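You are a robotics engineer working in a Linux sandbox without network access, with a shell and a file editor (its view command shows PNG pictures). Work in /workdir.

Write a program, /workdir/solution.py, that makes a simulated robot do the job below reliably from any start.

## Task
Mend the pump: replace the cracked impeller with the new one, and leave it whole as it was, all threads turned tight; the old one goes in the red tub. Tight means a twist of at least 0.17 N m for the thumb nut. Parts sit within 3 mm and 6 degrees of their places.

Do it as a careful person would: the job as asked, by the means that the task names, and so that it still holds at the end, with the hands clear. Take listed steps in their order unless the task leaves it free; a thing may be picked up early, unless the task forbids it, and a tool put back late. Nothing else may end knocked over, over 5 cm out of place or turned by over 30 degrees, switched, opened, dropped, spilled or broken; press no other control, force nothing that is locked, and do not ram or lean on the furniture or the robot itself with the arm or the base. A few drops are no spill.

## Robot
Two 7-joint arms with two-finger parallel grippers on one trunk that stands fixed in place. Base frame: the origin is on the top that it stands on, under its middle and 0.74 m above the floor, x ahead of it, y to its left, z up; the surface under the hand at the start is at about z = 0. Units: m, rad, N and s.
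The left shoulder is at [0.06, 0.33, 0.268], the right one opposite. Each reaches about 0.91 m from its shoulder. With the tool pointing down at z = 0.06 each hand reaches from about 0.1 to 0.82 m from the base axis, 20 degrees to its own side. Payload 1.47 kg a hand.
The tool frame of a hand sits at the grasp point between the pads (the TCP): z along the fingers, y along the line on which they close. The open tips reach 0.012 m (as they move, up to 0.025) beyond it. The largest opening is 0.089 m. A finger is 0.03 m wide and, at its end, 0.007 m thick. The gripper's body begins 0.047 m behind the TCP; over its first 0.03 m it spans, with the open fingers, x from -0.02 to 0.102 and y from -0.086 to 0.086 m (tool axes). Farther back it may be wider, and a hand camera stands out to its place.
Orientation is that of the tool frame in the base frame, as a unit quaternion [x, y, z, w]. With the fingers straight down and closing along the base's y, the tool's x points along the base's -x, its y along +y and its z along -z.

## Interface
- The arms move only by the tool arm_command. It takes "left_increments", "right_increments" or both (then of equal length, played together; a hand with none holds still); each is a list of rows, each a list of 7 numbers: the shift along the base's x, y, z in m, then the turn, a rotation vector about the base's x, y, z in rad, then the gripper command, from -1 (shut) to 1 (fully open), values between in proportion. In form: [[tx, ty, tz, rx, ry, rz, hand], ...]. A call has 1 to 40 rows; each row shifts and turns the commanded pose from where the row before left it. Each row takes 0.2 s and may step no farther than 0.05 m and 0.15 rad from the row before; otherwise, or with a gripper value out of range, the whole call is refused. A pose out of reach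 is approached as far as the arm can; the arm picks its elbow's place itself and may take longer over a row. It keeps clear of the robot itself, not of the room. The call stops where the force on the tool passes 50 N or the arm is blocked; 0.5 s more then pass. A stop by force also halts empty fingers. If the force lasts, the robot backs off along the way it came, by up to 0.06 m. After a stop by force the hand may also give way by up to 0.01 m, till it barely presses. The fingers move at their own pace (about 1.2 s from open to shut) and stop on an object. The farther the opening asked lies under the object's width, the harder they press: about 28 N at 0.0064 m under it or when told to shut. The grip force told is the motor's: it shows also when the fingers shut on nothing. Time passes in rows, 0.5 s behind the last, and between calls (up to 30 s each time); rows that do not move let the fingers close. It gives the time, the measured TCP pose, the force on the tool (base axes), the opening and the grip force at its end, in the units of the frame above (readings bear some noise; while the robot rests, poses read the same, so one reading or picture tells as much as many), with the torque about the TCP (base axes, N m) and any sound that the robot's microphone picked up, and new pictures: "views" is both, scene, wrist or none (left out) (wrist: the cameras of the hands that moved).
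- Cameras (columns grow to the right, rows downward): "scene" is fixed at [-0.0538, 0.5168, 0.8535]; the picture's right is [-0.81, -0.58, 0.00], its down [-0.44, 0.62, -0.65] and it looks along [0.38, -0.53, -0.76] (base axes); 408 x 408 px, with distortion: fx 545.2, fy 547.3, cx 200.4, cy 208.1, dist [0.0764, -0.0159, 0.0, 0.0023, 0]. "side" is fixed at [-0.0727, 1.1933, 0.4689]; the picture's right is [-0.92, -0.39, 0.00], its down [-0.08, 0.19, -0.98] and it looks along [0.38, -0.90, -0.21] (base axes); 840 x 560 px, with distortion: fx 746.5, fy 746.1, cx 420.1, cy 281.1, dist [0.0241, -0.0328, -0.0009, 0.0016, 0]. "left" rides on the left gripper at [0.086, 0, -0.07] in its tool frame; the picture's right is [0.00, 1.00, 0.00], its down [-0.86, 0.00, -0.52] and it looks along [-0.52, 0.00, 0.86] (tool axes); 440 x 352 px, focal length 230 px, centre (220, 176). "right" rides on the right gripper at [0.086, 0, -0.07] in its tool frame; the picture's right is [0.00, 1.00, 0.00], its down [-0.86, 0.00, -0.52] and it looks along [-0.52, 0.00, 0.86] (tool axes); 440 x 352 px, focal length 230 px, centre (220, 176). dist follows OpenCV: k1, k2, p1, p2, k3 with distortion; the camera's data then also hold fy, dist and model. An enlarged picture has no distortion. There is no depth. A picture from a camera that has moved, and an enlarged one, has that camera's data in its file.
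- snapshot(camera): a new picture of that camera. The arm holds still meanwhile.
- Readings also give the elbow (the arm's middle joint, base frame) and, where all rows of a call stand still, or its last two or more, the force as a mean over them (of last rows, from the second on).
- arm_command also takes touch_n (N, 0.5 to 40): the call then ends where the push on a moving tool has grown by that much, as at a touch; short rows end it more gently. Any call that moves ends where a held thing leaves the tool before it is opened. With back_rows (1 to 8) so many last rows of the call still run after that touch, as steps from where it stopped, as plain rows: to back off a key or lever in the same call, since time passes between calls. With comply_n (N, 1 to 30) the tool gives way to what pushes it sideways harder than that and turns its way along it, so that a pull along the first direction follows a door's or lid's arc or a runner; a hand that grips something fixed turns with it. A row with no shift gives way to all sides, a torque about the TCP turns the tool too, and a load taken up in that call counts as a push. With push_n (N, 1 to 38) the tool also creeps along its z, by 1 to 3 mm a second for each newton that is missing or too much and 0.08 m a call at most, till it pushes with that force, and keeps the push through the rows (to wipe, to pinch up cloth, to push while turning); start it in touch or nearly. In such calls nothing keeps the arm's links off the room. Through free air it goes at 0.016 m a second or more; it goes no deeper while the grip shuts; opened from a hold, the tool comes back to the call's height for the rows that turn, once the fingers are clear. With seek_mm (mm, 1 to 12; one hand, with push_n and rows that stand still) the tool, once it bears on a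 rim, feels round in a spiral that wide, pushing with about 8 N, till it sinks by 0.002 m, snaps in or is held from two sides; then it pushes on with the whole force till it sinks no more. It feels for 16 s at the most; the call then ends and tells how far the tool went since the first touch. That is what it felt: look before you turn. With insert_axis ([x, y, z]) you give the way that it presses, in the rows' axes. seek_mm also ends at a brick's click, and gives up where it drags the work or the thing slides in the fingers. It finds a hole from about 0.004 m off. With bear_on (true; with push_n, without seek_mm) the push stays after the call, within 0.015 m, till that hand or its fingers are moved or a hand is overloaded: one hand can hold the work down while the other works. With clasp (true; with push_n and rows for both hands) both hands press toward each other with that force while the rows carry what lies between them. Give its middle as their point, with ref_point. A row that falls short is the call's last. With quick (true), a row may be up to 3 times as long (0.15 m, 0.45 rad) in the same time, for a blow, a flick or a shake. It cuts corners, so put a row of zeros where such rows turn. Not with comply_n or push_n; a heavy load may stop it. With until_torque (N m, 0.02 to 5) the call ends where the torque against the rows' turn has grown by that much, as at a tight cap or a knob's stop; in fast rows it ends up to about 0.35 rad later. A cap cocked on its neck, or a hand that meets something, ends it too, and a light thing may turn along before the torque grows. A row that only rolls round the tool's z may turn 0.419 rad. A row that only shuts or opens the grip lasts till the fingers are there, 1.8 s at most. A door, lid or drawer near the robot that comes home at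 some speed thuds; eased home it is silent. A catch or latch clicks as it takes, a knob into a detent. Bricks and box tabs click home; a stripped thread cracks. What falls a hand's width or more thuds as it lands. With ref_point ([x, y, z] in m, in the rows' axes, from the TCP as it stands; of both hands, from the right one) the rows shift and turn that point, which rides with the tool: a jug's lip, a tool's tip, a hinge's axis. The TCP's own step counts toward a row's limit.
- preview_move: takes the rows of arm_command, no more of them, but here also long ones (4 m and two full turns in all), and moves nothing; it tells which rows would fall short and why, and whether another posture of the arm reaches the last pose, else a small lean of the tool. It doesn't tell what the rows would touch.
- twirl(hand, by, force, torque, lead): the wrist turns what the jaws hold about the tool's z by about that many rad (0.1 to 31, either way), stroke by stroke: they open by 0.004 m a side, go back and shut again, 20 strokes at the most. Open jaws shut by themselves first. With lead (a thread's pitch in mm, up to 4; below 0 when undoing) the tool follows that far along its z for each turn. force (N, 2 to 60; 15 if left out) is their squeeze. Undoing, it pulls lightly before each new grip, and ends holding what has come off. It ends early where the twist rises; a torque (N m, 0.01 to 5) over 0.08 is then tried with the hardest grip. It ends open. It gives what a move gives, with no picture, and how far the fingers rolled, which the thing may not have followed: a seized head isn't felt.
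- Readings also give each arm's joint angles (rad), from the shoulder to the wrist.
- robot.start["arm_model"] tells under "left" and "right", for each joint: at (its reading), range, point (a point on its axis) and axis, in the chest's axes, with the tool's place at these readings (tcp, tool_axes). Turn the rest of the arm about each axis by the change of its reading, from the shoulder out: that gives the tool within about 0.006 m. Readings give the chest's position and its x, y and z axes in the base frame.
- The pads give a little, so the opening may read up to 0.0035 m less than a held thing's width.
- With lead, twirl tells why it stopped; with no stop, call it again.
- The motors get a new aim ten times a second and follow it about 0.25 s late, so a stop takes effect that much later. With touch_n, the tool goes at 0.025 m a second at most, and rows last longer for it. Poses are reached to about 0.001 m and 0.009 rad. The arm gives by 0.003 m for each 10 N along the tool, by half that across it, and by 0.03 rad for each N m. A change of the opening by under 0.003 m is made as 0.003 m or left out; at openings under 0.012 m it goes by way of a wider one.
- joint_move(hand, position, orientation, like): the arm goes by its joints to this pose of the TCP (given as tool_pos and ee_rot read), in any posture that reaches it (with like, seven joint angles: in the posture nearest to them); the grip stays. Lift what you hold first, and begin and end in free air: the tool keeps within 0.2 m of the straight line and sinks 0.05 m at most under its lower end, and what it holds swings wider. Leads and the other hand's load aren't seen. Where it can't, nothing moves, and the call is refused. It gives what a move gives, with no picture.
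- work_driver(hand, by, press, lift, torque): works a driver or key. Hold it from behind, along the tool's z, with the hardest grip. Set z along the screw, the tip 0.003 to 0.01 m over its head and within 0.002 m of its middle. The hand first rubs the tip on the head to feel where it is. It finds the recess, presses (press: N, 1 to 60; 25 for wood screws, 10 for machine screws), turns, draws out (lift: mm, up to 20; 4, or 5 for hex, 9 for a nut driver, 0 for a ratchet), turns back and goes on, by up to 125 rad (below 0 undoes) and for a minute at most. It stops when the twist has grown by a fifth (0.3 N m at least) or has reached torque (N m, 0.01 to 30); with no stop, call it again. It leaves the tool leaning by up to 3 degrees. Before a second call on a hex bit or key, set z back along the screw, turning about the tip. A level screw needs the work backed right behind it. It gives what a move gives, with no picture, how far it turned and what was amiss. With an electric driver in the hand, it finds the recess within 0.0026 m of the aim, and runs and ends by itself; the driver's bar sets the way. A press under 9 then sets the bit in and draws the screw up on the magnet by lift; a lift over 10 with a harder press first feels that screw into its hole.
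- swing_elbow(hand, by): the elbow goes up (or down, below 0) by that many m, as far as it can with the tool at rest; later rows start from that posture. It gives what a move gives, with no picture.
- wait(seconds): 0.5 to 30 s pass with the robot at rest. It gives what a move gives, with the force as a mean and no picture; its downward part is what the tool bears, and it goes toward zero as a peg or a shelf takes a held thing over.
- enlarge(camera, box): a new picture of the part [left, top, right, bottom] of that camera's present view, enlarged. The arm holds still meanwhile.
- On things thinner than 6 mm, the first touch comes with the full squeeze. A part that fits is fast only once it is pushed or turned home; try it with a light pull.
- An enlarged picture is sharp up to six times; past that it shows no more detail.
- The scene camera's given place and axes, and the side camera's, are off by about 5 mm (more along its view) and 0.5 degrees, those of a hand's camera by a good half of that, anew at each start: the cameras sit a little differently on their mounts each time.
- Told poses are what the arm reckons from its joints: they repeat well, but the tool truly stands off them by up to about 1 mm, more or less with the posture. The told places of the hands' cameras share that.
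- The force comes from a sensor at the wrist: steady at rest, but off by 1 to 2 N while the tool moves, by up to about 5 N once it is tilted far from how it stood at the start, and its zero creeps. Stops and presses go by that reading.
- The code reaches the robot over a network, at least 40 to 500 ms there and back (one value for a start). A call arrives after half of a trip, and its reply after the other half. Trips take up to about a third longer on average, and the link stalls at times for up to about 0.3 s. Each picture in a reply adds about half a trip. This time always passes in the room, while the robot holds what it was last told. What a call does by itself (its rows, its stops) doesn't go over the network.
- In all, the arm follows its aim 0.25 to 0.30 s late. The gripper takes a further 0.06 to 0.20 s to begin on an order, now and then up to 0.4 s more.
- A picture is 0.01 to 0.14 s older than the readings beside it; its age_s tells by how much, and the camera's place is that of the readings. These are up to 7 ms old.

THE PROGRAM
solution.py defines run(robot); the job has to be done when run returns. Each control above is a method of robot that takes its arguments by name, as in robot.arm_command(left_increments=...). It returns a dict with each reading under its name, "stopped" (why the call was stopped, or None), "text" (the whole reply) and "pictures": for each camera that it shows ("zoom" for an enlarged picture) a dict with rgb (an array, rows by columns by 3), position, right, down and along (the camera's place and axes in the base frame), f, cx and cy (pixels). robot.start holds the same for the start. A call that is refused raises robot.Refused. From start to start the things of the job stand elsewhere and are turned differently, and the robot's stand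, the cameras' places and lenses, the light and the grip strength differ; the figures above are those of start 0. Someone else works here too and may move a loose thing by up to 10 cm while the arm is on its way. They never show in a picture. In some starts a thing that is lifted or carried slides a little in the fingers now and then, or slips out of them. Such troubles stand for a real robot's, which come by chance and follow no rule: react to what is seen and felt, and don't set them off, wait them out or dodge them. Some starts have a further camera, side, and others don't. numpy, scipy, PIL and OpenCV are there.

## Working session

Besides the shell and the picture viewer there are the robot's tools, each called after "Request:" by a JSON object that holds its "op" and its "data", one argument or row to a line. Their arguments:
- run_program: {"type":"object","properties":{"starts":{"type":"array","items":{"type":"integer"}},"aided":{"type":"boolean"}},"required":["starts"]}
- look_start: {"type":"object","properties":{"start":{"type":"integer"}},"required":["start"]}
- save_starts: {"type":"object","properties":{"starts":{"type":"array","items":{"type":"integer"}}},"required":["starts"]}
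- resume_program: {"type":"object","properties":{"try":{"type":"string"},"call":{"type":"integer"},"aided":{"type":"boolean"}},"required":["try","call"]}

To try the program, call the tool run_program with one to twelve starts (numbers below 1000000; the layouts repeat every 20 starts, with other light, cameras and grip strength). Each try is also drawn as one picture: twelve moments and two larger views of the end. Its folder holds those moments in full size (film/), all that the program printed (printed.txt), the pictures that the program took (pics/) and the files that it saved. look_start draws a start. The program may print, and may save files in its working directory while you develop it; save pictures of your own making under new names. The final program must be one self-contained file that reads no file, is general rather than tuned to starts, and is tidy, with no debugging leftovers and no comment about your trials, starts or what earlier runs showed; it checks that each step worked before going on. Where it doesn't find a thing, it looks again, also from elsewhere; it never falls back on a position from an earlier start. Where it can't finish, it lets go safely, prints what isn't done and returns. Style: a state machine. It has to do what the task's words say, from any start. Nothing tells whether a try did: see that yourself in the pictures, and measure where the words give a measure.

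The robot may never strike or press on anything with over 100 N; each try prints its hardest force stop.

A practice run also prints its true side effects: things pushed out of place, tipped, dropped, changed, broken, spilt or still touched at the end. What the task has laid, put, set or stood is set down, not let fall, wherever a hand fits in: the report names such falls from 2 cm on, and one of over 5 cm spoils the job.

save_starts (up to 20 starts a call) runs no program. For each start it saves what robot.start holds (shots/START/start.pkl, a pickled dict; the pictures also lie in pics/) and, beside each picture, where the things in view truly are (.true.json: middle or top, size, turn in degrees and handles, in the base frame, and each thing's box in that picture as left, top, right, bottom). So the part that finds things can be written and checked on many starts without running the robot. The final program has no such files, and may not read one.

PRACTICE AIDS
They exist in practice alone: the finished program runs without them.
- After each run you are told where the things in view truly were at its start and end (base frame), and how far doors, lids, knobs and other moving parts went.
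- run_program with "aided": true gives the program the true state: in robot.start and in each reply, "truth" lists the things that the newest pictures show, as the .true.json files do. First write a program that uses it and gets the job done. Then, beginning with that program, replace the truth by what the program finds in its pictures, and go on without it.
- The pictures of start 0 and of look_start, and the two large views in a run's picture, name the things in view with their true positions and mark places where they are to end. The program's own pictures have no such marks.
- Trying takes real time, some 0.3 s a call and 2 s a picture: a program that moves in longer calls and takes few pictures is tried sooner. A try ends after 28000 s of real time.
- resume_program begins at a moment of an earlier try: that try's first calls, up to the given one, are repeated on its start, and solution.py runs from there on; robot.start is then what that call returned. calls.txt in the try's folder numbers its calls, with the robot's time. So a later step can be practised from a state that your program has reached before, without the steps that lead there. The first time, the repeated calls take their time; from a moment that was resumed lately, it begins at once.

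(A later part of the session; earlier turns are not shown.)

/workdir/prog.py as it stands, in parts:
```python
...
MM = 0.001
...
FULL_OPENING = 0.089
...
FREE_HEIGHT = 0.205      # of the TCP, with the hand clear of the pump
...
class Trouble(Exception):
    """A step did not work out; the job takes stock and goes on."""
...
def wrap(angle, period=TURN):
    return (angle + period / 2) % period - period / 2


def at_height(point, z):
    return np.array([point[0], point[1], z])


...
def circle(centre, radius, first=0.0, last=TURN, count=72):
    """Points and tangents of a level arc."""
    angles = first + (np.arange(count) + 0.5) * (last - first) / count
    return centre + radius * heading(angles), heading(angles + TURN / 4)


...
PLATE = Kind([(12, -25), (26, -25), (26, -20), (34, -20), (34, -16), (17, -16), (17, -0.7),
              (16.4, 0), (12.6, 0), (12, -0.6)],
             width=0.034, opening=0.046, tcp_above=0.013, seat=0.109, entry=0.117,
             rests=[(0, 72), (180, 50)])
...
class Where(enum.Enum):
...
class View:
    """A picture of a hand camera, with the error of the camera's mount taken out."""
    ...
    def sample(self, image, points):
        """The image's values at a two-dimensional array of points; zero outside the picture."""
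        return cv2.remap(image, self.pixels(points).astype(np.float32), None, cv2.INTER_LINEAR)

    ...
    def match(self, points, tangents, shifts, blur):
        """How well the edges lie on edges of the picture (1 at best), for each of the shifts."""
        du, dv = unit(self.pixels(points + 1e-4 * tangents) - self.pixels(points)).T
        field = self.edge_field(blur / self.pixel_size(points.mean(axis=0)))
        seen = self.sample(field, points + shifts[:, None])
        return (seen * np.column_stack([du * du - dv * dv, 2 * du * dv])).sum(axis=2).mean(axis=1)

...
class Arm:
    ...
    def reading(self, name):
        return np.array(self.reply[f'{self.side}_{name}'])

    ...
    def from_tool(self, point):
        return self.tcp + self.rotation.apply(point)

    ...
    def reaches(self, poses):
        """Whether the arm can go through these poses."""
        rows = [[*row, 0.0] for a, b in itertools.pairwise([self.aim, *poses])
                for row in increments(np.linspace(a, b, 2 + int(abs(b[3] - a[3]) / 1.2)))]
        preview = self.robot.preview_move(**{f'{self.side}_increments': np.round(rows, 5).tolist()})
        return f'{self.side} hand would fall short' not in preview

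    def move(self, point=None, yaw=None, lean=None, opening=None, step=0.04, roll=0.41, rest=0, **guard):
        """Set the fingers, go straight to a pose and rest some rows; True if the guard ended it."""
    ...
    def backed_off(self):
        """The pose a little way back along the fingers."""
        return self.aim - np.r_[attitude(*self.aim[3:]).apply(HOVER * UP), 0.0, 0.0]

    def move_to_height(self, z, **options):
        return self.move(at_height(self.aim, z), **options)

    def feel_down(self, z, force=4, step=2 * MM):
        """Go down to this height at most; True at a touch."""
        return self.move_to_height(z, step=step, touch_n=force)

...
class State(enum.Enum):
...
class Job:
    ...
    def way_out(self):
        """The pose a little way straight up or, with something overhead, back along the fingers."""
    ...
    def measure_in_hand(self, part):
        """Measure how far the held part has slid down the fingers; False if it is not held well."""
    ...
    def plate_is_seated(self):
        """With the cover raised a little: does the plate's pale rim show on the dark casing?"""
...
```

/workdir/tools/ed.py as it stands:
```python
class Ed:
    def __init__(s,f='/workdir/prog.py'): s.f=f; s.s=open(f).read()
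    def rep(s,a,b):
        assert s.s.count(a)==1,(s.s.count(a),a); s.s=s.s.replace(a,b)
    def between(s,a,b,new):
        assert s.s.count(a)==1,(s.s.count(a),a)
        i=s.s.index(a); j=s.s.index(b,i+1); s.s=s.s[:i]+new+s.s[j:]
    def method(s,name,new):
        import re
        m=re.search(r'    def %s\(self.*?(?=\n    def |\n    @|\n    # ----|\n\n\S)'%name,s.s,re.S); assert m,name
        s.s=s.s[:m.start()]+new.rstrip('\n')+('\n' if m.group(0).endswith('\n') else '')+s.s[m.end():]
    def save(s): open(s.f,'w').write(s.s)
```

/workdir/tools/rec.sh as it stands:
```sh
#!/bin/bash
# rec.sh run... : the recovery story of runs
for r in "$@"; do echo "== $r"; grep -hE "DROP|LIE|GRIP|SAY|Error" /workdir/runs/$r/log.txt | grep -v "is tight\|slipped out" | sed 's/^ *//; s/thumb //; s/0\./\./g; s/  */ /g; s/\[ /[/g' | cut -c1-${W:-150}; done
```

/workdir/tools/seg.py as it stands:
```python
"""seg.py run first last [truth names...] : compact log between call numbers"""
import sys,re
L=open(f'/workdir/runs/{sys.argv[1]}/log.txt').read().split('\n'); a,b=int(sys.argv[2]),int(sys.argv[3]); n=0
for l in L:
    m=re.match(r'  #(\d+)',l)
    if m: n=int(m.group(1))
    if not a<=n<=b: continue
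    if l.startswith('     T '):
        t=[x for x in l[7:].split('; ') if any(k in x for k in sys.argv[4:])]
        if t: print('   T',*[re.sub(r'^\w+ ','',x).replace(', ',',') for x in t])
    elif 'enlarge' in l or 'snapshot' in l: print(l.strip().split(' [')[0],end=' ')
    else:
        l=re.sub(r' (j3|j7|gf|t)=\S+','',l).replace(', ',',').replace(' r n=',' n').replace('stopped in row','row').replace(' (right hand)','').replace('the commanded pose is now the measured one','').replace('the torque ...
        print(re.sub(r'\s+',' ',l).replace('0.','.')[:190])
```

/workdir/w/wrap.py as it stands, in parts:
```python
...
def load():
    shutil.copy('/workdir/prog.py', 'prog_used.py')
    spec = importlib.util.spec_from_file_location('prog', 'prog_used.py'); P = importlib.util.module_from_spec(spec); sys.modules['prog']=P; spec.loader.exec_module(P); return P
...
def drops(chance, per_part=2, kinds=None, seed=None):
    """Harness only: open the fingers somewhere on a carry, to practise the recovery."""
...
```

Request:
{"op": "run_program", "data": {
  "starts": [2,3,5,9,11,12,13,14,15,16,17,18],
  "aided": true
}}

```text
start 2: the program ran to its end; ended at 1678 s after 1014 calls; force stops 0; side effects: none; picture: runs/047_start2/film.png
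truly, at the start (base frame, m): new impeller middle [0.17, -0.065, 0.018], turned 0.0 degrees; inlet plate middle [0.274, 0.1, 0.097], turned -90.0 degrees; pump cover middle [0.287, 0.1, 0.116], turned -90.0 degrees; thumb nut middle [0.326, 0.1, 0.11], turned -90.0 degrees; thumb nut middle [0.248, 0.145, 0.11], turned -90.0 degrees; thumb nut middle [0.248, 0.055, 0.11], turned -90.0 degrees; cracked impeller middle [0.274, 0.1, 0.088], turned -90.0 degrees; red tub top [0.415, -0.242, 0.004], turned -77.0 degrees; red tub middle [0.415, -0.242, 0.018], turned -77.0 degrees; leaflet middle [0.595, 0.183, 0.133], turned -96.0 degrees
truly, at the end (base frame, m): new impeller middle [0.274, 0.1, 0.088], turned 90.0 degrees; inlet plate middle [0.274, 0.1, 0.097], turned -96.0 degrees; pump cover middle [0.287, 0.099, 0.116], turned -90.0 degrees; thumb nut middle [0.326, 0.1, 0.11], turned 41.0 degrees; thumb nut middle [0.248, 0.055, 0.11], turned 82.0 degrees; thumb nut middle [0.248, 0.145, 0.11], turned -28.0 degrees; cracked impeller middle [0.418, -0.244, 0.022], turned -135.0 degrees; red tub top [0.415, -0.242, 0.004], turned -77.0 degrees; red tub middle [0.415, -0.242, 0.018], turned -77.0 degrees
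495:RECOVER: the arm was stopped: stopped in row 1 (right hand): the held thing left the tool; / 666:PICK_UP: the thumb nut 3 is not seen where it should be

start 3: the program ran to its end; ended at 2407 s after 1189 calls; force stops 0; side effects: none; picture: runs/047_start3/film.png
truly, at the start (base frame, m): new impeller middle [0.241, -0.086, 0.018], turned -134.0 degrees; inlet plate middle [0.274, 0.05, 0.097], turned -90.0 degrees; pump cover middle [0.287, 0.05, 0.116], turned -90.0 degrees; thumb nut middle [0.326, 0.05, 0.11], turned -90.0 degrees; thumb nut middle [0.248, 0.095, 0.11], turned -90.0 degrees; thumb nut middle [0.248, 0.005, 0.11], turned -90.0 degrees; cracked impeller middle [0.274, 0.05, 0.088], turned -90.0 degrees; red tub top [0.334, -0.331, 0.004], turned -92.0 degrees; leaflet middle [0.533, 0.062, 0.133], turned -75.0 degrees; red tub middle [0.334, -0.331, 0.018], turned -92.0 degrees
truly, at the end (base frame, m): new impeller middle [0.274, 0.05, 0.088], turned 87.0 degrees; inlet plate middle [0.275, 0.05, 0.097], turned -92.0 degrees; pump cover middle [0.287, 0.05, 0.116], turned -89.0 degrees; thumb nut middle [0.326, 0.05, 0.11], turned -56.0 degrees; thumb nut middle [0.248, 0.095, 0.11], turned 58.0 degrees; thumb nut middle [0.248, 0.005, 0.11], turned 160.0 degrees; cracked impeller middle [0.336, -0.334, 0.022], turned -134.0 degrees; red tub top [0.334, -0.331, 0.004], turned -92.0 degrees; red tub middle [0.334, -0.331, 0.018], turned -92.0 degrees
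381:LIFT_OUT: the cover has not come free of the inlet plate / 619:PICK_UP: the inlet plate is not seen where it should be

start 5: the program ran to its end; ended at 1262 s after 891 calls; force stops 0; side effects: none; picture: runs/047_start5/film.png
truly, at the start (base frame, m): new impeller middle [0.409, 0.093, 0.018], turned -85.0 degrees; inlet plate middle [0.324, 0.2, 0.097], turned -90.0 degrees; pump cover middle [0.337, 0.2, 0.116], turned -90.0 degrees; thumb nut middle [0.376, 0.2, 0.11], turned -90.0 degrees; thumb nut middle [0.298, 0.245, 0.11], turned -90.0 degrees; thumb nut middle [0.298, 0.155, 0.11], turned -90.0 degrees; red tub top [0.169, 0.034, 0.004], turned 23.0 degrees; red tub middle [0.169, 0.034, 0.018], turned 23.0 degrees; leaflet middle [0.588, 0.199, 0.133], turned -89.0 degrees
truly, at the end (base frame, m): new impeller middle [0.324, 0.2, 0.088], turned 180.0 degrees; inlet plate middle [0.324, 0.199, 0.097], turned -90.0 degrees; pump cover middle [0.337, 0.199, 0.116], turned -90.0 degrees; thumb nut middle [0.376, 0.2, 0.11], turned 18.0 degrees; thumb nut middle [0.298, 0.245, 0.11], turned 40.0 degrees; thumb nut middle [0.298, 0.155, 0.11], turned 49.0 degrees; cracked impeller middle [0.173, 0.033, 0.022], turned -112.0 degrees; red tub top [0.169, 0.034, 0.004], turned 23.0 degrees

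start 9: the program ran to its end; ended at 1105 s after 835 calls; force stops 0; side effects: none; picture: runs/047_start9/film.png
truly, at the start (base frame, m): new impeller middle [0.269, -0.056, 0.018], turned -3.0 degrees; inlet plate middle [0.274, 0.15, 0.097], turned -90.0 degrees; pump cover middle [0.287, 0.15, 0.116], turned -90.0 degrees; thumb nut middle [0.326, 0.15, 0.11], turned -90.0 degrees; thumb nut middle [0.248, 0.195, 0.11], turned -90.0 degrees; thumb nut middle [0.248, 0.105, 0.11], turned -90.0 degrees; cracked impeller middle [0.274, 0.15, 0.088], turned -90.0 degrees; red tub top [0.206, -0.203, 0.004], turned -125.0 degrees; leaflet middle [0.517, 0.108, 0.133], turned -80.0 degrees; red tub middle [0.206, -0.203, 0.018], turned -125.0 degrees
truly, at the end (base frame, m): new impeller middle [0.274, 0.151, 0.088], turned 0.0 degrees; inlet plate middle [0.274, 0.15, 0.097], turned -90.0 degrees; pump cover middle [0.287, 0.15, 0.116], turned -90.0 degrees; thumb nut middle [0.326, 0.15, 0.11], turned 63.0 degrees; thumb nut middle [0.248, 0.195, 0.11], turned 43.0 degrees; thumb nut middle [0.248, 0.105, 0.11], turned -22.0 degrees; cracked impeller middle [0.21, -0.203, 0.022], turned -90.0 degrees; red tub top [0.206, -0.203, 0.004], turned -125.0 degrees; red tub middle [0.206, -0.203, 0.018], turned -125.0 degrees

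start 11: the program ran to its end; ended at 1138 s after 843 calls; force stops 0; side effects: none; picture: runs/047_start11/film.png
truly, at the start (base frame, m): new impeller middle [0.437, 0.076, 0.018], turned -179.0 degrees; inlet plate middle [0.324, 0.05, 0.097], turned -90.0 degrees; pump cover middle [0.337, 0.05, 0.116], turned -90.0 degrees; thumb nut middle [0.376, 0.05, 0.11], turned -90.0 degrees; thumb nut middle [0.298, 0.095, 0.11], turned -90.0 degrees; thumb nut middle [0.298, 0.005, 0.11], turned -90.0 degrees; cracked impeller middle [0.324, 0.05, 0.088], turned -90.0 degrees; red tub top [0.366, -0.183, 0.004], turned -119.0 degrees; red tub middle [0.366, -0.183, 0.018], turned -119.0 degrees
truly, at the end (base frame, m): new impeller middle [0.324, 0.05, 0.088], turned -89.0 degrees; inlet plate middle [0.324, 0.05, 0.097], turned -90.0 degrees; pump cover middle [0.338, 0.05, 0.116], turned -90.0 degrees; thumb nut middle [0.376, 0.05, 0.11], turned 161.0 degrees; thumb nut middle [0.298, 0.095, 0.11], turned 34.0 degrees; thumb nut middle [0.298, 0.005, 0.11], turned 54.0 degrees; cracked impeller middle [0.368, -0.185, 0.022], turned -112.0 degrees; red tub top [0.366, -0.183, 0.004], turned -119.0 degrees; red tub middle [0.366, -0.183, 0.018], turned -119.0 degrees

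start 12: the program ran to its end; ended at 1267 s after 863 calls; force stops 0; side effects: none; picture: runs/047_start12/film.png
truly, at the start (base frame, m): new impeller middle [0.405, -0.044, 0.018], turned 48.0 degrees; inlet plate middle [0.324, 0.1, 0.097], turned -90.0 degrees; pump cover middle [0.337, 0.1, 0.116], turned -90.0 degrees; thumb nut middle [0.376, 0.1, 0.11], turned -90.0 degrees; thumb nut middle [0.298, 0.145, 0.11], turned -90.0 degrees; thumb nut middle [0.298, 0.055, 0.11], turned -90.0 degrees; cracked impeller middle [0.324, 0.1, 0.088], turned -90.0 degrees; red tub top [0.222, -0.154, 0.004], turned -80.0 degrees; leaflet middle [0.646, 0.128, 0.133], turned -92.0 degrees; red tub middle [0.222, -0.154, 0.018], turned -80.0 degrees
truly, at the end (base frame, m): new impeller middle [0.324, 0.1, 0.088], turned 0.0 degrees; inlet plate middle [0.324, 0.1, 0.097], turned -90.0 degrees; pump cover middle [0.338, 0.1, 0.116], turned -90.0 degrees; thumb nut middle [0.376, 0.1, 0.11], turned 180.0 degrees; thumb nut middle [0.298, 0.145, 0.11], turned 42.0 degrees; thumb nut middle [0.298, 0.055, 0.11], turned 18.0 degrees; cracked impeller middle [0.225, -0.155, 0.022], turned -112.0 degrees; red tub middle [0.222, -0.154, 0.018], turned -80.0 degrees

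start 13: the program ran to its end; ended at 1417 s after 983 calls; force stops 0; side effects: none; picture: runs/047_start13/film.png
truly, at the start (base frame, m): new impeller middle [0.163, 0.009, 0.018], turned 167.0 degrees; inlet plate middle [0.224, 0.2, 0.097], turned -90.0 degrees; pump cover middle [0.237, 0.2, 0.116], turned -90.0 degrees; thumb nut middle [0.276, 0.2, 0.11], turned -90.0 degrees; thumb nut middle [0.198, 0.245, 0.11], turned -90.0 degrees; thumb nut middle [0.198, 0.155, 0.11], turned -90.0 degrees; red tub top [0.236, -0.16, 0.004], turned -90.0 degrees; leaflet middle [0.518, 0.163, 0.133], turned -103.0 degrees
truly, at the end (base frame, m): new impeller middle [0.224, 0.2, 0.088], turned -86.0 degrees; inlet plate middle [0.223, 0.2, 0.097], turned -91.0 degrees; pump cover middle [0.237, 0.2, 0.116], turned -90.0 degrees; thumb nut middle [0.276, 0.2, 0.11], turned 87.0 degrees; thumb nut middle [0.198, 0.245, 0.11], turned -102.0 degrees; thumb nut middle [0.198, 0.155, 0.11], turned 38.0 degrees; cracked impeller middle [0.238, -0.161, 0.022], turned -90.0 degrees; red tub top [0.236, -0.16, 0.004], turned -90.0 degrees; red tub middle [0.236, -0.16, 0.018], turned -90.0 degrees
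347:PICK_UP: the new impeller is not seen where it should be

start 14: the program ran to its end; ended at 1545 s after 931 calls; force stops 0; side effects: none; picture: runs/047_start14/film.png
truly, at the start (base frame, m): new impeller middle [0.272, 0.015, 0.018], turned -7.0 degrees; inlet plate middle [0.274, 0.15, 0.097], turned -90.0 degrees; pump cover middle [0.287, 0.15, 0.116], turned -90.0 degrees; thumb nut middle [0.326, 0.15, 0.11], turned -90.0 degrees; thumb nut middle [0.248, 0.195, 0.11], turned -90.0 degrees; thumb nut middle [0.248, 0.105, 0.11], turned -90.0 degrees; cracked impeller middle [0.274, 0.15, 0.088], turned -90.0 degrees; red tub top [0.315, -0.138, 0.004], turned -136.0 degrees; red tub middle [0.315, -0.138, 0.018], turned -136.0 degrees; leaflet middle [0.54, 0.112, 0.133], turned -91.0 degrees
truly, at the end (base frame, m): new impeller middle [0.274, 0.15, 0.088], turned -1.0 degrees; inlet plate middle [0.274, 0.15, 0.097], turned -97.0 degrees; pump cover middle [0.287, 0.149, 0.116], turned -90.0 degrees; thumb nut middle [0.326, 0.15, 0.11], turned 37.0 degrees; thumb nut middle [0.248, 0.195, 0.11], turned 41.0 degrees; thumb nut middle [0.248, 0.105, 0.11], turned 129.0 degrees; cracked impeller middle [0.32, -0.138, 0.022], turned -90.0 degrees; red tub top [0.315, -0.138, 0.004], turned -136.0 degrees; red tub middle [0.315, -0.138, 0.018], turned -136.0 degrees

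start 15: the program ran to its end; ended at 1437 s after 853 calls; force stops 0; side effects: none; picture: runs/047_start15/film.png
truly, at the start (base frame, m): new impeller middle [0.301, -0.044, 0.018], turned 90.0 degrees; inlet plate middle [0.274, 0.15, 0.097], turned -90.0 degrees; pump cover middle [0.287, 0.15, 0.116], turned -90.0 degrees; thumb nut middle [0.326, 0.15, 0.11], turned -90.0 degrees; thumb nut middle [0.248, 0.195, 0.11], turned -90.0 degrees; thumb nut middle [0.248, 0.105, 0.11], turned -90.0 degrees; cracked impeller middle [0.274, 0.15, 0.088], turned -90.0 degrees; red tub top [0.183, -0.076, 0.004], turned -66.0 degrees; leaflet middle [0.506, 0.116, 0.133], turned -107.0 degrees
truly, at the end (base frame, m): new impeller middle [0.274, 0.15, 0.088], turned 90.0 degrees; inlet plate middle [0.274, 0.15, 0.097], turned -91.0 degrees; pump cover middle [0.287, 0.15, 0.116], turned -91.0 degrees; thumb nut middle [0.326, 0.15, 0.11], turned -25.0 degrees; thumb nut middle [0.248, 0.195, 0.11], turned 31.0 degrees; thumb nut middle [0.248, 0.105, 0.11], turned -148.0 degrees; cracked impeller middle [0.187, -0.078, 0.022], turned -90.0 degrees; red tub top [0.183, -0.076, 0.004], turned -66.0 degrees

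start 16: the program ran to its end; ended at 1735 s after 948 calls; force stops 0; side effects: none; picture: runs/047_start16/film.png
truly, at the start (base frame, m): new impeller middle [0.174, -0.096, 0.018], turned 51.0 degrees; inlet plate middle [0.324, 0.2, 0.097], turned -90.0 degrees; pump cover middle [0.337, 0.2, 0.116], turned -90.0 degrees; thumb nut middle [0.376, 0.2, 0.11], turned -90.0 degrees; thumb nut middle [0.298, 0.245, 0.11], turned -90.0 degrees; thumb nut middle [0.298, 0.155, 0.11], turned -90.0 degrees; cracked impeller middle [0.324, 0.2, 0.088], turned -90.0 degrees; red tub top [0.373, -0.175, 0.004], turned -116.0 degrees; leaflet middle [0.537, 0.219, 0.133], turned -100.0 degrees; red tub middle [0.373, -0.175, 0.018], turned -116.0 degrees
truly, at the end (base frame, m): new impeller middle [0.324, 0.201, 0.088], turned 0.0 degrees; inlet plate middle [0.324, 0.201, 0.097], turned -91.0 degrees; pump cover middle [0.337, 0.201, 0.116], turned -91.0 degrees; thumb nut middle [0.376, 0.2, 0.11], turned 6.0 degrees; thumb nut middle [0.298, 0.245, 0.11], turned 29.0 degrees; thumb nut middle [0.298, 0.155, 0.11], turned 52.0 degrees; cracked impeller middle [0.375, -0.176, 0.022], turned -112.0 degrees; red tub top [0.373, -0.175, 0.004], turned -116.0 degrees; red tub middle [0.373, -0.175, 0.018], turned -116.0 degrees
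509:FIT: the arm fell short of its aim

start 17: the program ran to its end; ended at 1282 s after 827 calls; force stops 0; side effects: none; picture: runs/047_start17/film.png
truly, at the start (base frame, m): new impeller middle [0.388, 0.027, 0.018], turned -10.0 degrees; inlet plate middle [0.274, 0.1, 0.097], turned -90.0 degrees; pump cover middle [0.287, 0.1, 0.116], turned -90.0 degrees; thumb nut middle [0.326, 0.1, 0.11], turned -90.0 degrees; thumb nut middle [0.248, 0.145, 0.11], turned -90.0 degrees; thumb nut middle [0.248, 0.055, 0.11], turned -90.0 degrees; red tub top [0.282, -0.236, 0.004], turned 175.0 degrees; leaflet middle [0.589, 0.157, 0.133], turned -86.0 degrees; red tub middle [0.282, -0.236, 0.018], turned 175.0 degrees
truly, at the end (base frame, m): new impeller middle [0.274, 0.101, 0.088], turned 89.0 degrees; inlet plate middle [0.274, 0.1, 0.097], turned -91.0 degrees; pump cover middle [0.287, 0.1, 0.116], turned -91.0 degrees; thumb nut middle [0.326, 0.1, 0.11], turned 70.0 degrees; thumb nut middle [0.248, 0.145, 0.11], turned 42.0 degrees; thumb nut middle [0.248, 0.055, 0.11], turned 23.0 degrees; cracked impeller middle [0.285, -0.238, 0.022], turned -135.0 degrees; red tub top [0.282, -0.236, 0.004], turned 175.0 degrees; red tub middle [0.282, -0.236, 0.018], turned 175.0 degrees

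start 18: the program ran to its end; ended at 1399 s after 1069 calls; force stops 0; side effects: none; picture: runs/047_start18/film.png
truly, at the start (base frame, m): new impeller middle [0.389, 0.234, 0.018], turned -175.0 degrees; inlet plate middle [0.324, 0.1, 0.097], turned -90.0 degrees; pump cover middle [0.337, 0.1, 0.116], turned -90.0 degrees; thumb nut middle [0.376, 0.1, 0.11], turned -90.0 degrees; thumb nut middle [0.298, 0.145, 0.11], turned -90.0 degrees; thumb nut middle [0.298, 0.055, 0.11], turned -90.0 degrees; red tub top [0.331, -0.248, 0.004], turned -107.0 degrees; red tub middle [0.331, -0.248, 0.018], turned -107.0 degrees; leaflet middle [0.581, 0.109, 0.133], turned -90.0 degrees
truly, at the end (base frame, m): new impeller middle [0.324, 0.101, 0.088], turned 180.0 degrees; inlet plate middle [0.324, 0.1, 0.097], turned -90.0 degrees; pump cover middle [0.337, 0.1, 0.116], turned -91.0 degrees; thumb nut middle [0.376, 0.1, 0.11], turned 34.0 degrees; thumb nut middle [0.298, 0.145, 0.11], turned 62.0 degrees; thumb nut middle [0.298, 0.055, 0.11], turned 51.0 degrees; cracked impeller middle [0.333, -0.25, 0.022], turned -135.0 degrees; red tub top [0.331, -0.248, 0.004], turned -107.0 degrees; red tub middle [0.331, -0.248, 0.018], turned -107.0 degrees
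```

```bash
cd /workdir && W=140 tools/rec.sh 047_start2 047_start3 047_start13 047_start14 047_start16 047_start18; for s in 14 2; do echo "plate yaw $s"; awk '/^  #/{n=$1} /^STATE/{st=$2" "$3" "$4} /^     T /{ if (match($0,/inlet plate [^;]*/)) { t=substr($0,RSTART+12,RLENGTH-12); split(t,a," y"); if (a[2]!=p) print n, st, t; p=a[2] } }' runs/047_start$s/log.txt; done
```

```text
== 047_start2
SAY RECOVER: the arm was stopped: stopped in row 1 (right hand): the held thing left the tool; the commanded pose is now the measured one
LIE NUT #517 n=3 mid=[.276 -.022 .009] vote=[2. -1. -3.] tilt=179 s=.45 truth nut err=[-.4 .3 -.3] tilt=180 3s
GRIP right #521 cost=2.15 yaw=.46 lean=-35>45 w=25-25 tcp=[.269 -.025 .03 ]
LIE NUT #550 n=3 mid=[.364 -.057 .01 ] vote=[4. -2. 3.] tilt=1 s=.46 truth nut err=[.3 .4 .9] tilt=0 3s
GRIP right #553 cost=.08 yaw=-3.15 lean=0>0 w=25-25 tcp=[.37 -.057 .028]
LIE NUT #589 n=3 mid=[.258 -.13 .011] vote=[3. . 2.] tilt=6 s=.45 truth nut err=[-.6 -.3 1.7] tilt=0 3s
SAY PICK_UP: the nut 3 is not seen where it should be
LIE NUT #688 n=3 mid=[.338 -.042 .013] vote=[-. 2. -1.] tilt=87 s=.47 truth nut err=[. 1.4 .6] tilt=90 4s
GRIP right #692 cost=.54 yaw=-4.65 lean=30>-40 w=25-25 tcp=[.337 -.032 .033]
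LIE NUT #730 n=3 mid=[.346 -.084 .01 ] vote=[3. -1. 3.] tilt=7 s=.46 truth nut err=[-.7 1.2 .7] tilt=0 3s
SAY The pump is mended and the cracked impeller is in the tub.
== 047_start3
SAY LIFT_OUT: the cover has not come free of the inlet plate
SAY PICK_UP: the inlet plate is not seen where it should be
LIE PLATE #641 n=3 mid=[.438 -.288 .014] vote=[-3. 4. 1.] tilt=4 s=.64 truth inlet plate err=[.6 .6 .9] tilt=0 3s
SAY The pump is mended and the cracked impeller is in the tub.
== 047_start13
LIE NUT #85 n=3 mid=[.348 .127 .012] vote=[1. . -1.] tilt=89 s=.48 truth nut err=[-1. -.5 -.2] tilt=90 3s
GRIP right #89 cost=.51 yaw=-2.09 lean=45>-40 w=25-25 tcp=[.341 .115 .03 ]
LIE NUT #127 n=3 mid=[.272 .006 .009] vote=[1. -1. -1.] tilt=1 s=.46 truth nut err=[-.3 . -.1] tilt=0 3s
SAY PICK_UP: the new impeller is not seen where it should be
LIE IMPELLER #369 n=3 mid=[.153 -.055 .018] vote=[-3. . .] tilt=1 s=.55 truth new impeller err=[-.7 -.4 .3] tilt=0 3s
SAY The pump is mended and the cracked impeller is in the tub.
== 047_start14
LIE NUT #140 n=3 mid=[.088 .076 .012] vote=[3. -4. -1.] tilt=93 s=.43 truth nut err=[.2 -.2 .2] tilt=90 4s
GRIP right #143 cost=.96 yaw=-1.61 lean=0>-40 w=25-25 tcp=[.088 .073 .03 ]
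LIE NUT #182 n=3 mid=[.146 .032 .012] vote=[1. 2. .] tilt=53 s=.41 truth nut err=[.8 -.5 -.1] tilt=53 3s
GRIP right #186 cost=.33 yaw=-.99 lean=15>60 w=25-25 tcp=[.145 .034 .033]
LIE NUT #224 n=3 mid=[.164 .032 .01 ] vote=[2. -. -1.] tilt=6 s=.44 truth nut err=[1.2 -.9 .6] tilt=0 3s
SAY The pump is mended and the cracked impeller is in the tub.
== 047_start16
SAY FIT: the arm fell short of its aim
LIE NUT #533 n=3 mid=[.297 .245 .116] vote=[-. 1. 7.] tilt=4 s=.49 truth nut err=[-.9 .2 -. ] tilt=0 3s
SAY The pump is mended and the cracked impeller is in the tub.
== 047_start18
SAY The pump is mended and the cracked impeller is in the tub.
plate yaw 14
#6 SURVEY #0 t=0 [0.274, 0.15, 0.097] y-90 t0
#346 LIFT_OUT cracked impeller [0.365, -0.305, 0.013] y-135 t0
#442 FIT inlet plate [0.274, 0.15, 0.12] y-97 t0
plate yaw 2
#6 SURVEY #0 t=0 [0.274, 0.1, 0.097] y-90 t0
#247 LIFT_OUT cracked impeller [0.26, -0.16, 0.013] y-96 t0
```

```bash
cd /workdir && python3 tools/seg.py 047_start2 488 499 | cut -c1-190; echo; python3 tools/seg.py 047_start16 500 516 | cut -c1-190; grep -h "#509 " runs/047_start16/log.txt | cut -c1-400
```

```text
#488 enlarge  fit NUT [ .2658 -.0595 .018 ] d=[.1 .2] s=.72
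 #489 n2 d=[.0,.0,.0],.00 p=[.266,-.0594,.0304] yaw=-.168 F=[-.2,.1,.5] Tz=.01 o=.0248 
#491 enlarge  fit NUT [ .2657 -.0595 .018 ] d=[-.1 . ] s=.69
 #492 n2 d=[.0,.0,4.0],.00 p=[.2657,-.06,.0707] yaw=-.168 F=[-.1,.0,.2] Tz=.01 o=.0 row 2: the held thing left the tool; 
SAY PICK_UP: the thumb nut 2 has slipped out of the hand
STATE RECOVER thumb nut 2 #492
 #493 n0 d=[.0,.0,.0],.00 p=[.2656,-.0601,.0705] yaw=-.168 F=[-.1,-.2,.1] Tz=.02 o=.0 
 #495 n4 d=[.0,.0,4.0],.00 p=[.2655,-.0601,.079] yaw=-.170 F=[-.1,-.2,.2] Tz=.01 o=.0 row 1: the held thing left the tool; 
SAY RECOVER: the arm was stopped: row 1: the held thing left the tool; 
STATE RECOVER thumb nut 2 #495
 #496 n0 d=[.0,.0,.0],.00 p=[.2655,-.0602,.0789] yaw=-.170 F=[-.1,-.2,.2] Tz=.02 o=.0 
 #497 n1 d=[.0,.0,.0],.00 p=[.2655,-.0602,.0789] yaw=-.170 F=[-.1,-.2,.2] Tz=.01 o=.0119 
 #499 n4 d=[.0,.0,4.0],.00 p=[.2655,-.06,.1192] yaw=-.170 F=[-.3,-.4,.4] Tz=.01 o=.0119 
STATE SEARCH thumb nut 2 #499

 #500 n4 d=[49.9,55.6,.0],.15 p=[.298,.2452,.1804] yaw=.749 F=[-.5,.0,1.0] Tz=-.01 o=.0241 
 #501 n1 d=[.0,.0,-17.1],.00 p=[.2983,.2454,.1636] yaw=.747 F=[-.7,.0,.5] Tz=-.01 o=.0241 
#503 enlarge  fit NUT [.2965 .2437 .1516] d=[-1.7 -1.5] s=.59
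 fit NUT [.2995 .2464 .1476] d=[1.3 1.2] s=.59
 fit NUT [.3026 .2493 .1436] d=[4.4 4.1] s=.43
 fit NUT [.2972 .2481 .1396] d=[-1. 2.9] s=.07
 fit NUT [.298 .2414 .1356] d=[-.2 -3.8] s=.07
 fit NUT [.3 .2437 .1316] d=[ 1.8 -1.5] s=.08
 inhand thumb nut 2 [ .23 . 13.27] True
 #504 n1 d=[.2,.1,-7.3],.00 p=[.2982,.2457,.1556] yaw=.749 F=[-.5,-.3,.3] Tz=-.01 o=.0241 
 #505 n1 d=[-.2,-.3,-.2],.00 p=[.2981,.245,.1556] yaw=.747 F=[-.2,-.3,.5] Tz=-.01 o=.0241 
 #506 n11 d=[.0,.0,-21.0],.00 p=[.2976,.2453,.1375] yaw=.749 F=[-.4,.9,4.6] Tz=-.01 o=.0232 
#508 enlarge  fit NUT [.2972 .2447 .1255] d=[-.3 -.4] s=.66
 fit NUT [.3004 .2477 .1215] d=[2.9 2.6] s=.62
 fit NUT [.3031 .2505 .1175] d=[5.6 5.4] s=.47
 fit NUT [.2939 .2408 .1135] d=[-3.6 -4.3] s=.12
 fit NUT [.2927 .2406 .1095] d=[-4.8 -4.5] s=.14
 fit NUT [.296 .2417 .1055] d=[-1.5 -3.4] s=.15
 inhand thumb nut 2 [ .23 . 12.48] True
 #509 n3 d=[.0,.0,21.0],.00 p=[.2962,.2438,.1427] yaw=.749 F=[1.1,7.6,-16.9] Tz=-.01 o=.0232 
SAY FIT: the arm fell short of its aim
STATE RECOVER thumb nut 2 #509
 #510 n0 d=[.0,.0,.0],.00 p=[.2962,.2438,.1427] yaw=.749 F=[1.0,7.5,-16.8] Tz=.0 o=.0232 
 #512 n4 d=[.0,.0,4.0],.00 p=[.298,.2445,.1823] yaw=.747 F=[-.5,-.1,.9] Tz=-.02 o=.0 row 3: the held thing left the tool; 
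SAY RECOVER: the thumb nut 2 has slipped out of the hand
STATE RECOVER thumb nut 2 #512
 #513 n0 d=[.0,.0,.0],.00 p=[.2981,.2445,.1821] yaw=.749 F=[-.3,-.2,.9] Tz=-.01 o=.0 
 #515 n4 d=[.0,.0,4.0],.00 p=[.2982,.2441,.2227] yaw=.749 F=[-.6,-.3,.9] Tz=-.01 o=.0 
STATE SEARCH thumb nut 2 #515
  #509 r t=952 n=3 d=[0.0, 0.0, 21.0],0.00 p=[0.2962, 0.2438, 0.1427] yaw=0.749 F=[1.1, 7.6, -16.9] Tz=-0.01 o=0.0232 gf=27.7 j3=0.33 j7=-2.588 
STATE RECOVER thumb nut 2 #509 t=952
```

```bash
cd /workdir && grep -n "^STATE" runs/047_start14/log.txt | grep -i "plate\|cover" | cut -d: -f2- | tr '\n' ';'; echo; for s in 14 2; do awk '/^STATE/{st=$2" "$3" "$4} /^  #/ && st ~ /inlet/ { if (match($0,/yaw=[^ ]*/)) {y=substr($0,RSTART,RLENGTH); match($0,/ o=[^ ]*/); o=substr($0,RSTART,RLENGTH); k=st" "substr(y,1,length(y)-1) substr(o,1,7); if (k!=p) print $1,k; p=k}}' runs/047_start$s/log.txt | tr '\n' ';' | sed 's/inlet plate //g'; echo; done; grep -c plate_is_seated runs/047_start*/log.txt | sed 's/runs.047_//; s/.log.txt//' | tr '\n' ' '; echo; awk '/^STATE LIFT_OUT cover/{f=1; print} /^STATE (SET_ASIDE|RECOVER)/{if(f)print; f=0} f&&/plate_is_seated|inhand/{printf "%s ", ($1=="inhand")? $(NF-1) : substr($2,1,1)}' runs/047_start3/log.txt
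```

```text
STATE RECOVER thumb nut 2 #119 t=232;STATE LIFT_OUT cover #267 t=515;STATE SET_ASIDE cover #303 t=609;STATE LIFT_OUT inlet plate #315 t=631;STATE SET_ASIDE inlet plate #331 t=649;STATE PICK_UP inlet plate #412 t=761;STATE FIT inlet plate #434 t=788;STATE PICK_UP cover #453 t=813;STATE FIT cover #475 t=840;
#317 LIFT_OUT yaw=-0.78 o=0.04;#318 LIFT_OUT yaw=-0.00 o=0.04;#326 LIFT_OUT yaw=-0.00 o=0.03;#333 SET_ASIDE yaw=-0.00 o=0.03;#334 SET_ASIDE yaw=-0.22 o=0.03;#336 SET_ASIDE yaw=-0.78 o=0.03;#340 SET_ASIDE yaw=-0.78 o=0.04;#414 PICK_UP yaw=-0.68 o=0.02;#415 PICK_UP yaw=-0.68 o=0.08;#419 PICK_UP yaw=-0.78 o=0.04;#431 PICK_UP yaw=-0.78 o=0.03;#436 FIT yaw=-0.78 o=0.03;#437 FIT yaw=-0.23 o=0.03;#438 FIT yaw=-0.22 o=0.03;#439 FIT yaw=0.00 o=0.03;#440 FIT yaw=-0.00 o=0.03;#450 FIT yaw=-0.00 o=0.04;
#214 LIFT_OUT yaw=-1.18 o=0.04;#215 LIFT_OUT yaw=0.00 o=0.04;#226 LIFT_OUT yaw=0.00 o=0.03;#232 SET_ASIDE yaw=0.00 o=0.03;#234 SET_ASIDE yaw=-0.00 o=0.03;#238 SET_ASIDE yaw=0.00 o=0.03;#239 SET_ASIDE yaw=-0.00 o=0.03;#241 SET_ASIDE yaw=-0.00 o=0.04;#320 PICK_UP yaw=0.38 o=0.02;#321 PICK_UP yaw=-0.00 o=0.08;#325 PICK_UP yaw=-0.00 o=0.04;#335 PICK_UP yaw=-0.00 o=0.03;#340 FIT yaw=-0.00 o=0.03;#352 FIT yaw=-0.00 o=0.04;
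start11:2 start12:2 start13:3 start14:5 start15:3 start16:4 start17:2 start18:4 start2:3 start3:48 start5:5 start9:2 
STATE LIFT_OUT cover #167 t=321
F 2.66] F 2.82] F 2.73] F 2.72] F 2.65] F 2.75] F ] F 2.74] F 2.73] F 2.81] F 2.76] F 2.67] F 2.78] F 2.67] F 2.78] F 2.65] F 2.82] F 2.72] F 2.65] F 2.79] F 2.79] F 2.79] F 2.81] F 2.79] F 2.81] F 2.74] F 2.79] F 2.67] F 2.64] F 2.73] F 2.67] F 2.65] F 2.67] F 2.73] F 2.81] F 2.75] F 2.73] F 2.65] F 2.75] F 2.81] STATE RECOVER cover #381 t=1268
STATE LIFT_OUT cover #386 t=1276
F 2.75] F 2.75] F 2.75] F 2.75] T F 2.66] T T 2.63] STATE SET_ASIDE cover #440 t=1425
```

```bash
cd /workdir && awk '/^  #/{n=$1; if (match($0,/ t=[0-9]*/)) t0=substr($0,RSTART,RLENGTH)} /^STATE LIFT_OUT cover/{f=1} /^STATE SET_ASIDE cover/{f=0} f&&/^     T /{ if (match($0,/inlet plate [^;]*/)) { t=substr($0,RSTART+12,RLENGTH-12); match($0,/pump cover [^;]*/); t=t" | "substr($0,RSTART+11,RLENGTH-11); if (t!=p) print n, t0, t; p=t } }' runs/047_start3/log.txt | cut -c1-120 | awk 'NR<14 || NR%6==0' | head -30;  python3 tools/seg.py 047_start3 177 190 | cut -c1-150 | grep -v " fit "
```

```text
#172  t=325 [0.274, 0.05, 0.097] y-90 t0 | [0.287, 0.05, 0.116] y-90 t0
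#179  t=332 [0.274, 0.05, 0.096] y-90 t0 | [0.287, 0.05, 0.116] y-90 t0
#182  t=334 [0.274, 0.05, 0.101] y-90 t0 | [0.287, 0.05, 0.121] y-90 t0
#187  t=358 [0.274, 0.05, 0.099] y-90 t4 | [0.287, 0.05, 0.121] y-90 t0
#192  t=381 [0.273, 0.05, 0.097] y-90 t0 | [0.287, 0.05, 0.121] y-90 t0
#390  t=1285 [0.274, 0.05, 0.097] y-90 t0 | [0.287, 0.05, 0.116] y-90 t0
#402  t=1297 [0.274, 0.05, 0.096] y-90 t0 | [0.287, 0.05, 0.116] y-90 t0
#405  t=1299 [0.274, 0.049, 0.1] y-90 t0 | [0.287, 0.05, 0.12] y-90 t0
#425  t=1392 [0.274, 0.049, 0.099] y-90 t2 | [0.287, 0.05, 0.12] y-90 t0
#428  t=1394 [0.274, 0.05, 0.109] y-90 t2 | [0.287, 0.05, 0.13] y-90 t0
#434  t=1419 [0.274, 0.051, 0.097] y-89 t0 | [0.288, 0.05, 0.12] y-90 t0
#437  t=1422 [0.274, 0.051, 0.097] y-89 t0 | [0.287, 0.05, 0.13] y-90 t0
#440  t=1425 [0.274, 0.051, 0.097] y-89 t0 | [0.288, 0.05, 0.146] y-90 t0
 #177 n2 d=[.0,.0,.0],.00 p=[.2742,.0508,.1417] yaw=1.175 F=[-.4,.2,.2] Tz=.0 o=.0277 
 #180 n1 d=[.0,.0,4.5],.00 p=[.2743,.0509,.1465] yaw=1.175 F=[-.3,-.1,-.6] Tz=.01 o=.0277 
#182 enlarge  plate_is_seated False
 inhand cover [ .27 -.19 2.66] True
 #185 n0 d=[.0,.0,.0],.00 p=[.2743,.0507,.1466] yaw=1.175 F=[-.3,-.4,-.7] Tz=.01 o=.0277 
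#187 enlarge  plate_is_seated False
 inhand cover [ .27 -.19 2.82] True
 #190 n0 d=[.0,.0,.0],.00 p=[.2742,.0507,.1466] yaw=1.175 F=[-.3,-.5,-.4] Tz=.01 o=.0277 
```

```bash
cd /workdir && cat > /tmp/a.py <<'E'
import sys,pickle; sys.path[:0]=['/workdir','/workdir/tools']
import numpy as np, cv2, prog as P, ld
T=[]
run='047_start3'; j=ld.job(run,386)
for n in (182,187,192,405,425,428,434,437):
    d=pickle.load(open(f'runs/{run}/view_{n}.pkl','rb')); im=np.asarray(d['rgb'])[...,::-1].copy()
    cv2.putText(im,str(n),(5,20),0,.7,(0,255,255),2); T.append(cv2.resize(im,(330,264)))
cv2.imwrite('/tmp/m.png',np.vstack([np.hstack(T[:4]),np.hstack(T[4:])]))
E
python3 /tmp/a.py
```

```text
(no output)
```

View /tmp/m.png

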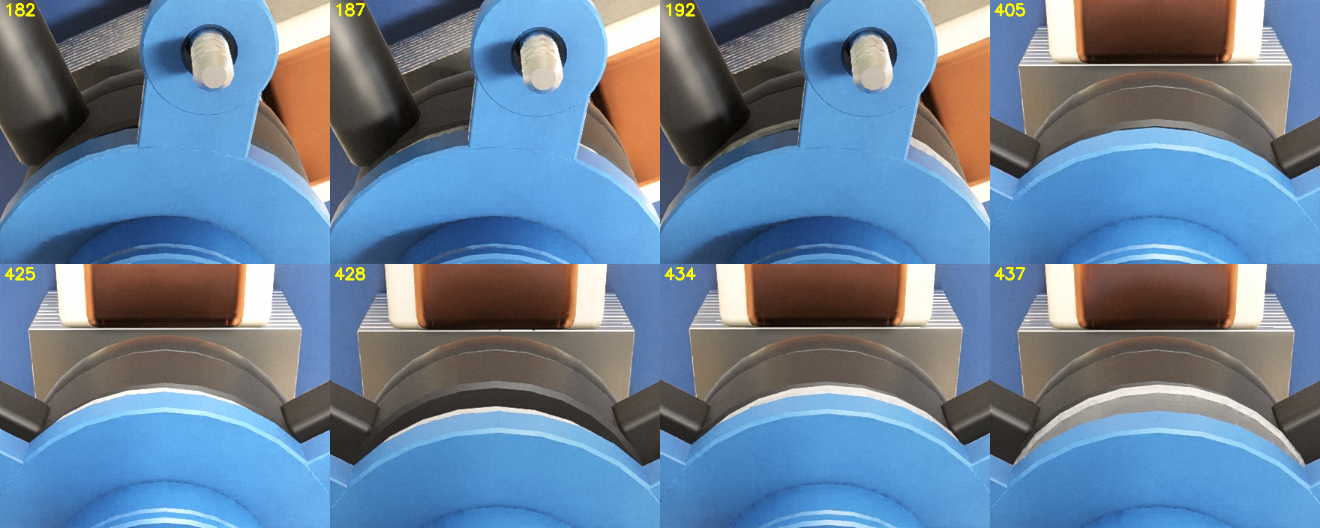

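```bash
cd /workdir && python3 - <<'E'
import sys; sys.path.insert(0,'tools')
from ed import Ed
e=Ed()
e.rep("""        for _ in range(40):
            for rise in (4.5 * MM, 14 * MM):
                arm.move_to_height(z + rise, step=5 * MM)
                if not self.plate_is_seated():
                    break
            else:
                return
            if not self.measure_in_hand(cover)""","""        arm.move_to_height(z + 4.5 * MM, step=5 * MM)
        for waits in range(30):
            if self.plate_is_seated() or waits % 4 == 3:
                arm.move_to_height(z + 14 * MM, step=5 * MM)
                if self.plate_is_seated():
                    return
            if not self.measure_in_hand(cover)""")
e.rep("""        pale = (red[:-1] > 1.7 * np.median(red[-1]) + 8) & (red[:-1] > 0.8 * blue[:-1])
        return pale.any(axis=0).mean() > 0.25
""","""        grey = red > 0.8 * blue
        shown = blue[-1] < red[-1] + 40
        pale = grey[:-1] & (red[:-1] > 1.7 * np.median(red[-1]) + 8)
        return pale.any(axis=0).sum() > 0.25 * max(shown.sum(), 30)
""")
e.rep("""            touched = arm.feel_down(home - offset[2] - 4 * MM, force=5)
            if self.measure_in_hand(part) and touched and arm.from_tool(hold.place)[2] < home + 2 * MM:
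                break
            arm.move_to_height(waiting, step=0.01)
        else:
""","""            arm.feel_down(home - offset[2] - 7 * MM, force=5)
            if self.measure_in_hand(part) and -3 * MM < arm.from_tool(hold.place)[2] - home < 2 * MM:
                break
            if arm.move_to_height(waiting, step=5 * MM, touch_n=CAUGHT_FORCE):
                break
        else:
""")
e.rep("step=5 * MM, touch_n=12):","step=5 * MM, touch_n=CAUGHT_FORCE):")
e.rep("LEAST_TORQUE = 0.20\n","LEAST_TORQUE = 0.20\nCAUGHT_FORCE = 12        # a part that holds back this hard is not pulled any further\n")
e.save()
E
cat > /tmp/a.py <<'E'
import sys,pickle,re,glob; sys.path[:0]=['/workdir','/workdir/tools']
import numpy as np, cv2, prog as P, ld
from scipy.spatial.transform import Rotation as R
for run in sorted(glob.glob('runs/04[4-7]_*')):
    try: L=open(run+'/log.txt').read().split('\n')
    except: continue
    m=[l for l in L if 'MOUNT' in l]
    if not m: continue
    pump=np.array(m[0].split('] [')[1].strip(' ]').split(),float); out=[]; n=0
    for l in L:
        k=re.match(r'  #(\d+)',l)
        if k: n=int(k.group(1))
        if 'plate_is_seated' in l:
            d=pickle.load(open(f'{run}/view_{n}.pkl','rb')); v=P.View(d,d['eye'],d['axes'],d['mount'])
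            y=R.from_quat(d['rot']).apply([0,1,0]); facing=np.arctan2(-y[0],y[1])+np.pi
            arcs=np.array([P.circle(P.at_height(pump,P.PLATE.seat-.018),r,facing-.7,facing+.7)[0] for r in np.array([32.6,33,33.4,33.8,34.2,34.6,36.5])*1e-3])
            red,_,blue=v.sample(v.rgb,arcs).transpose(2,0,1)
            shown=blue[-1]<red[-1]+40; pale=(red>.8*blue)[:-1]&(red[:-1]>1.7*np.median(red[-1])+8)
            t=[t for t in d['truth'] if 'plate' in t['name']]
            s=f"{pale.any(0).sum()}/{shown.sum()}@{int(t[0]['centre'][2]*1e3) if t else '?'}"
            if not out or out[-1][-3:]!=s[-3:] or len(out)<6: out.append(s)
    print(run[5:],' '.join(out))
E
python3 /tmp/a.py
```

```text
044_start0 0/72@100 0/72@100 14/72@98 54/72@97 72/72@97
044_start1 7/72@101 3/72@101 4/72@101 70/72@97 72/72@97
044_start4 72/72@97 72/72@97
044_start6 11/72@101 12/72@101 11/72@101 65/72@97 72/72@97
044_start7 1/72@101 3/72@101 0/72@101 72/72@97 0/72@97 0/72@96
044_start8 0/72@101 64/72@97 72/72@97
045_start10 70/72@97 72/72@97
045_start7 0/72@101 67/72@97 72/72@97
047_start11 66/72@97 72/72@97
047_start12 55/72@97 72/72@97
047_start13 0/72@101 67/72@97 72/72@97
047_start14 10/72@100 9/72@100 9/72@100 62/72@97 72/72@97
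047_start15 0/72@101 66/72@97 72/72@97
047_start16 0/72@101 0/72@101 58/72@97 72/72@97
047_start17 59/72@97 72/72@97
047_start18 12/72@101 12/72@101 67/72@97 72/72@97
047_start2 0/72@101 62/72@97 72/72@97
047_start3 0/42@101 6/42@99 11/42@97 11/42@97 11/42@97 11/42@97 0/72@100 54/72@99 0/72@109 70/72@97
047_start5 1/72@101 0/72@101 0/72@99 45/72@97 72/72@97
047_start9 56/72@99 72/72@97
```

```bash
cd /workdir && python3 - <<'E'
import sys; sys.path.insert(0,'tools')
from ed import Ed
e=Ed()
e.rep("""        if arm.move(arm.backed_off()[:3], step=5 * MM, touch_n=CAUGHT_FORCE):
            arm.hold, part.where = None, Where.ASTRAY
            raise Trouble(f'the {part.name} is caught on something')
        return State.CHOOSE
""","""        self.draw_back(arm.backed_off()[:3])
        return State.CHOOSE
""")
e.rep("""        elif not hold and arm.opening == 0.0:
            arm.move(opening=min(float(arm.reading('opening')) + 0.012, FULL_OPENING))
        if arm.aim[2] < FREE_HEIGHT and arm.reaches([self.way_out()]):
            arm.move(self.way_out()[:3], step=0.01)
""","""        if not arm.hold and arm.opening == 0.0:
            arm.move(opening=min(float(arm.reading('opening')) + 0.012, FULL_OPENING))
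        if arm.aim[2] < FREE_HEIGHT and arm.reaches([self.way_out()]):
            self.draw_back(self.way_out()[:3])
""")
e.rep("""    def lower(self, z):
""","""    def draw_back(self, tcp):
        \"\"\"Draw the hand back to this place; a held part that is caught on something is left there.\"\"\"
        arm, hold = self.arm, self.arm.hold
        if hold is None:
            arm.move(tcp, step=0.01)
        elif arm.move(tcp, step=5 * MM, touch_n=CAUGHT_FORCE):
            hold.part.where, hold.part.place, arm.hold = Where.ASTRAY, arm.from_tool(hold.place), None
            raise Trouble(f'the {hold.part.name} is caught on something')

    def lower(self, z):
""")
e.save()
E
cat > solution.py <<'E'
import sys; sys.path.insert(0,'/workdir/w')
import wrap
def run(robot): wrap.run(robot, wrap.drops(1.0, 1, kinds=['cover','plate','impeller']))
E
python3 -m pyflakes prog.py 2>/dev/null; python3 -c "import prog"; grep -n "def drops" -A3 w/wrap.py | head -3
```

```text
108:def drops(chance, per_part=2, kinds=None, seed=None):
109-    """Harness only: open the fingers somewhere on a carry, to practise the recovery."""
110-    def patch(P, spy, log):
```

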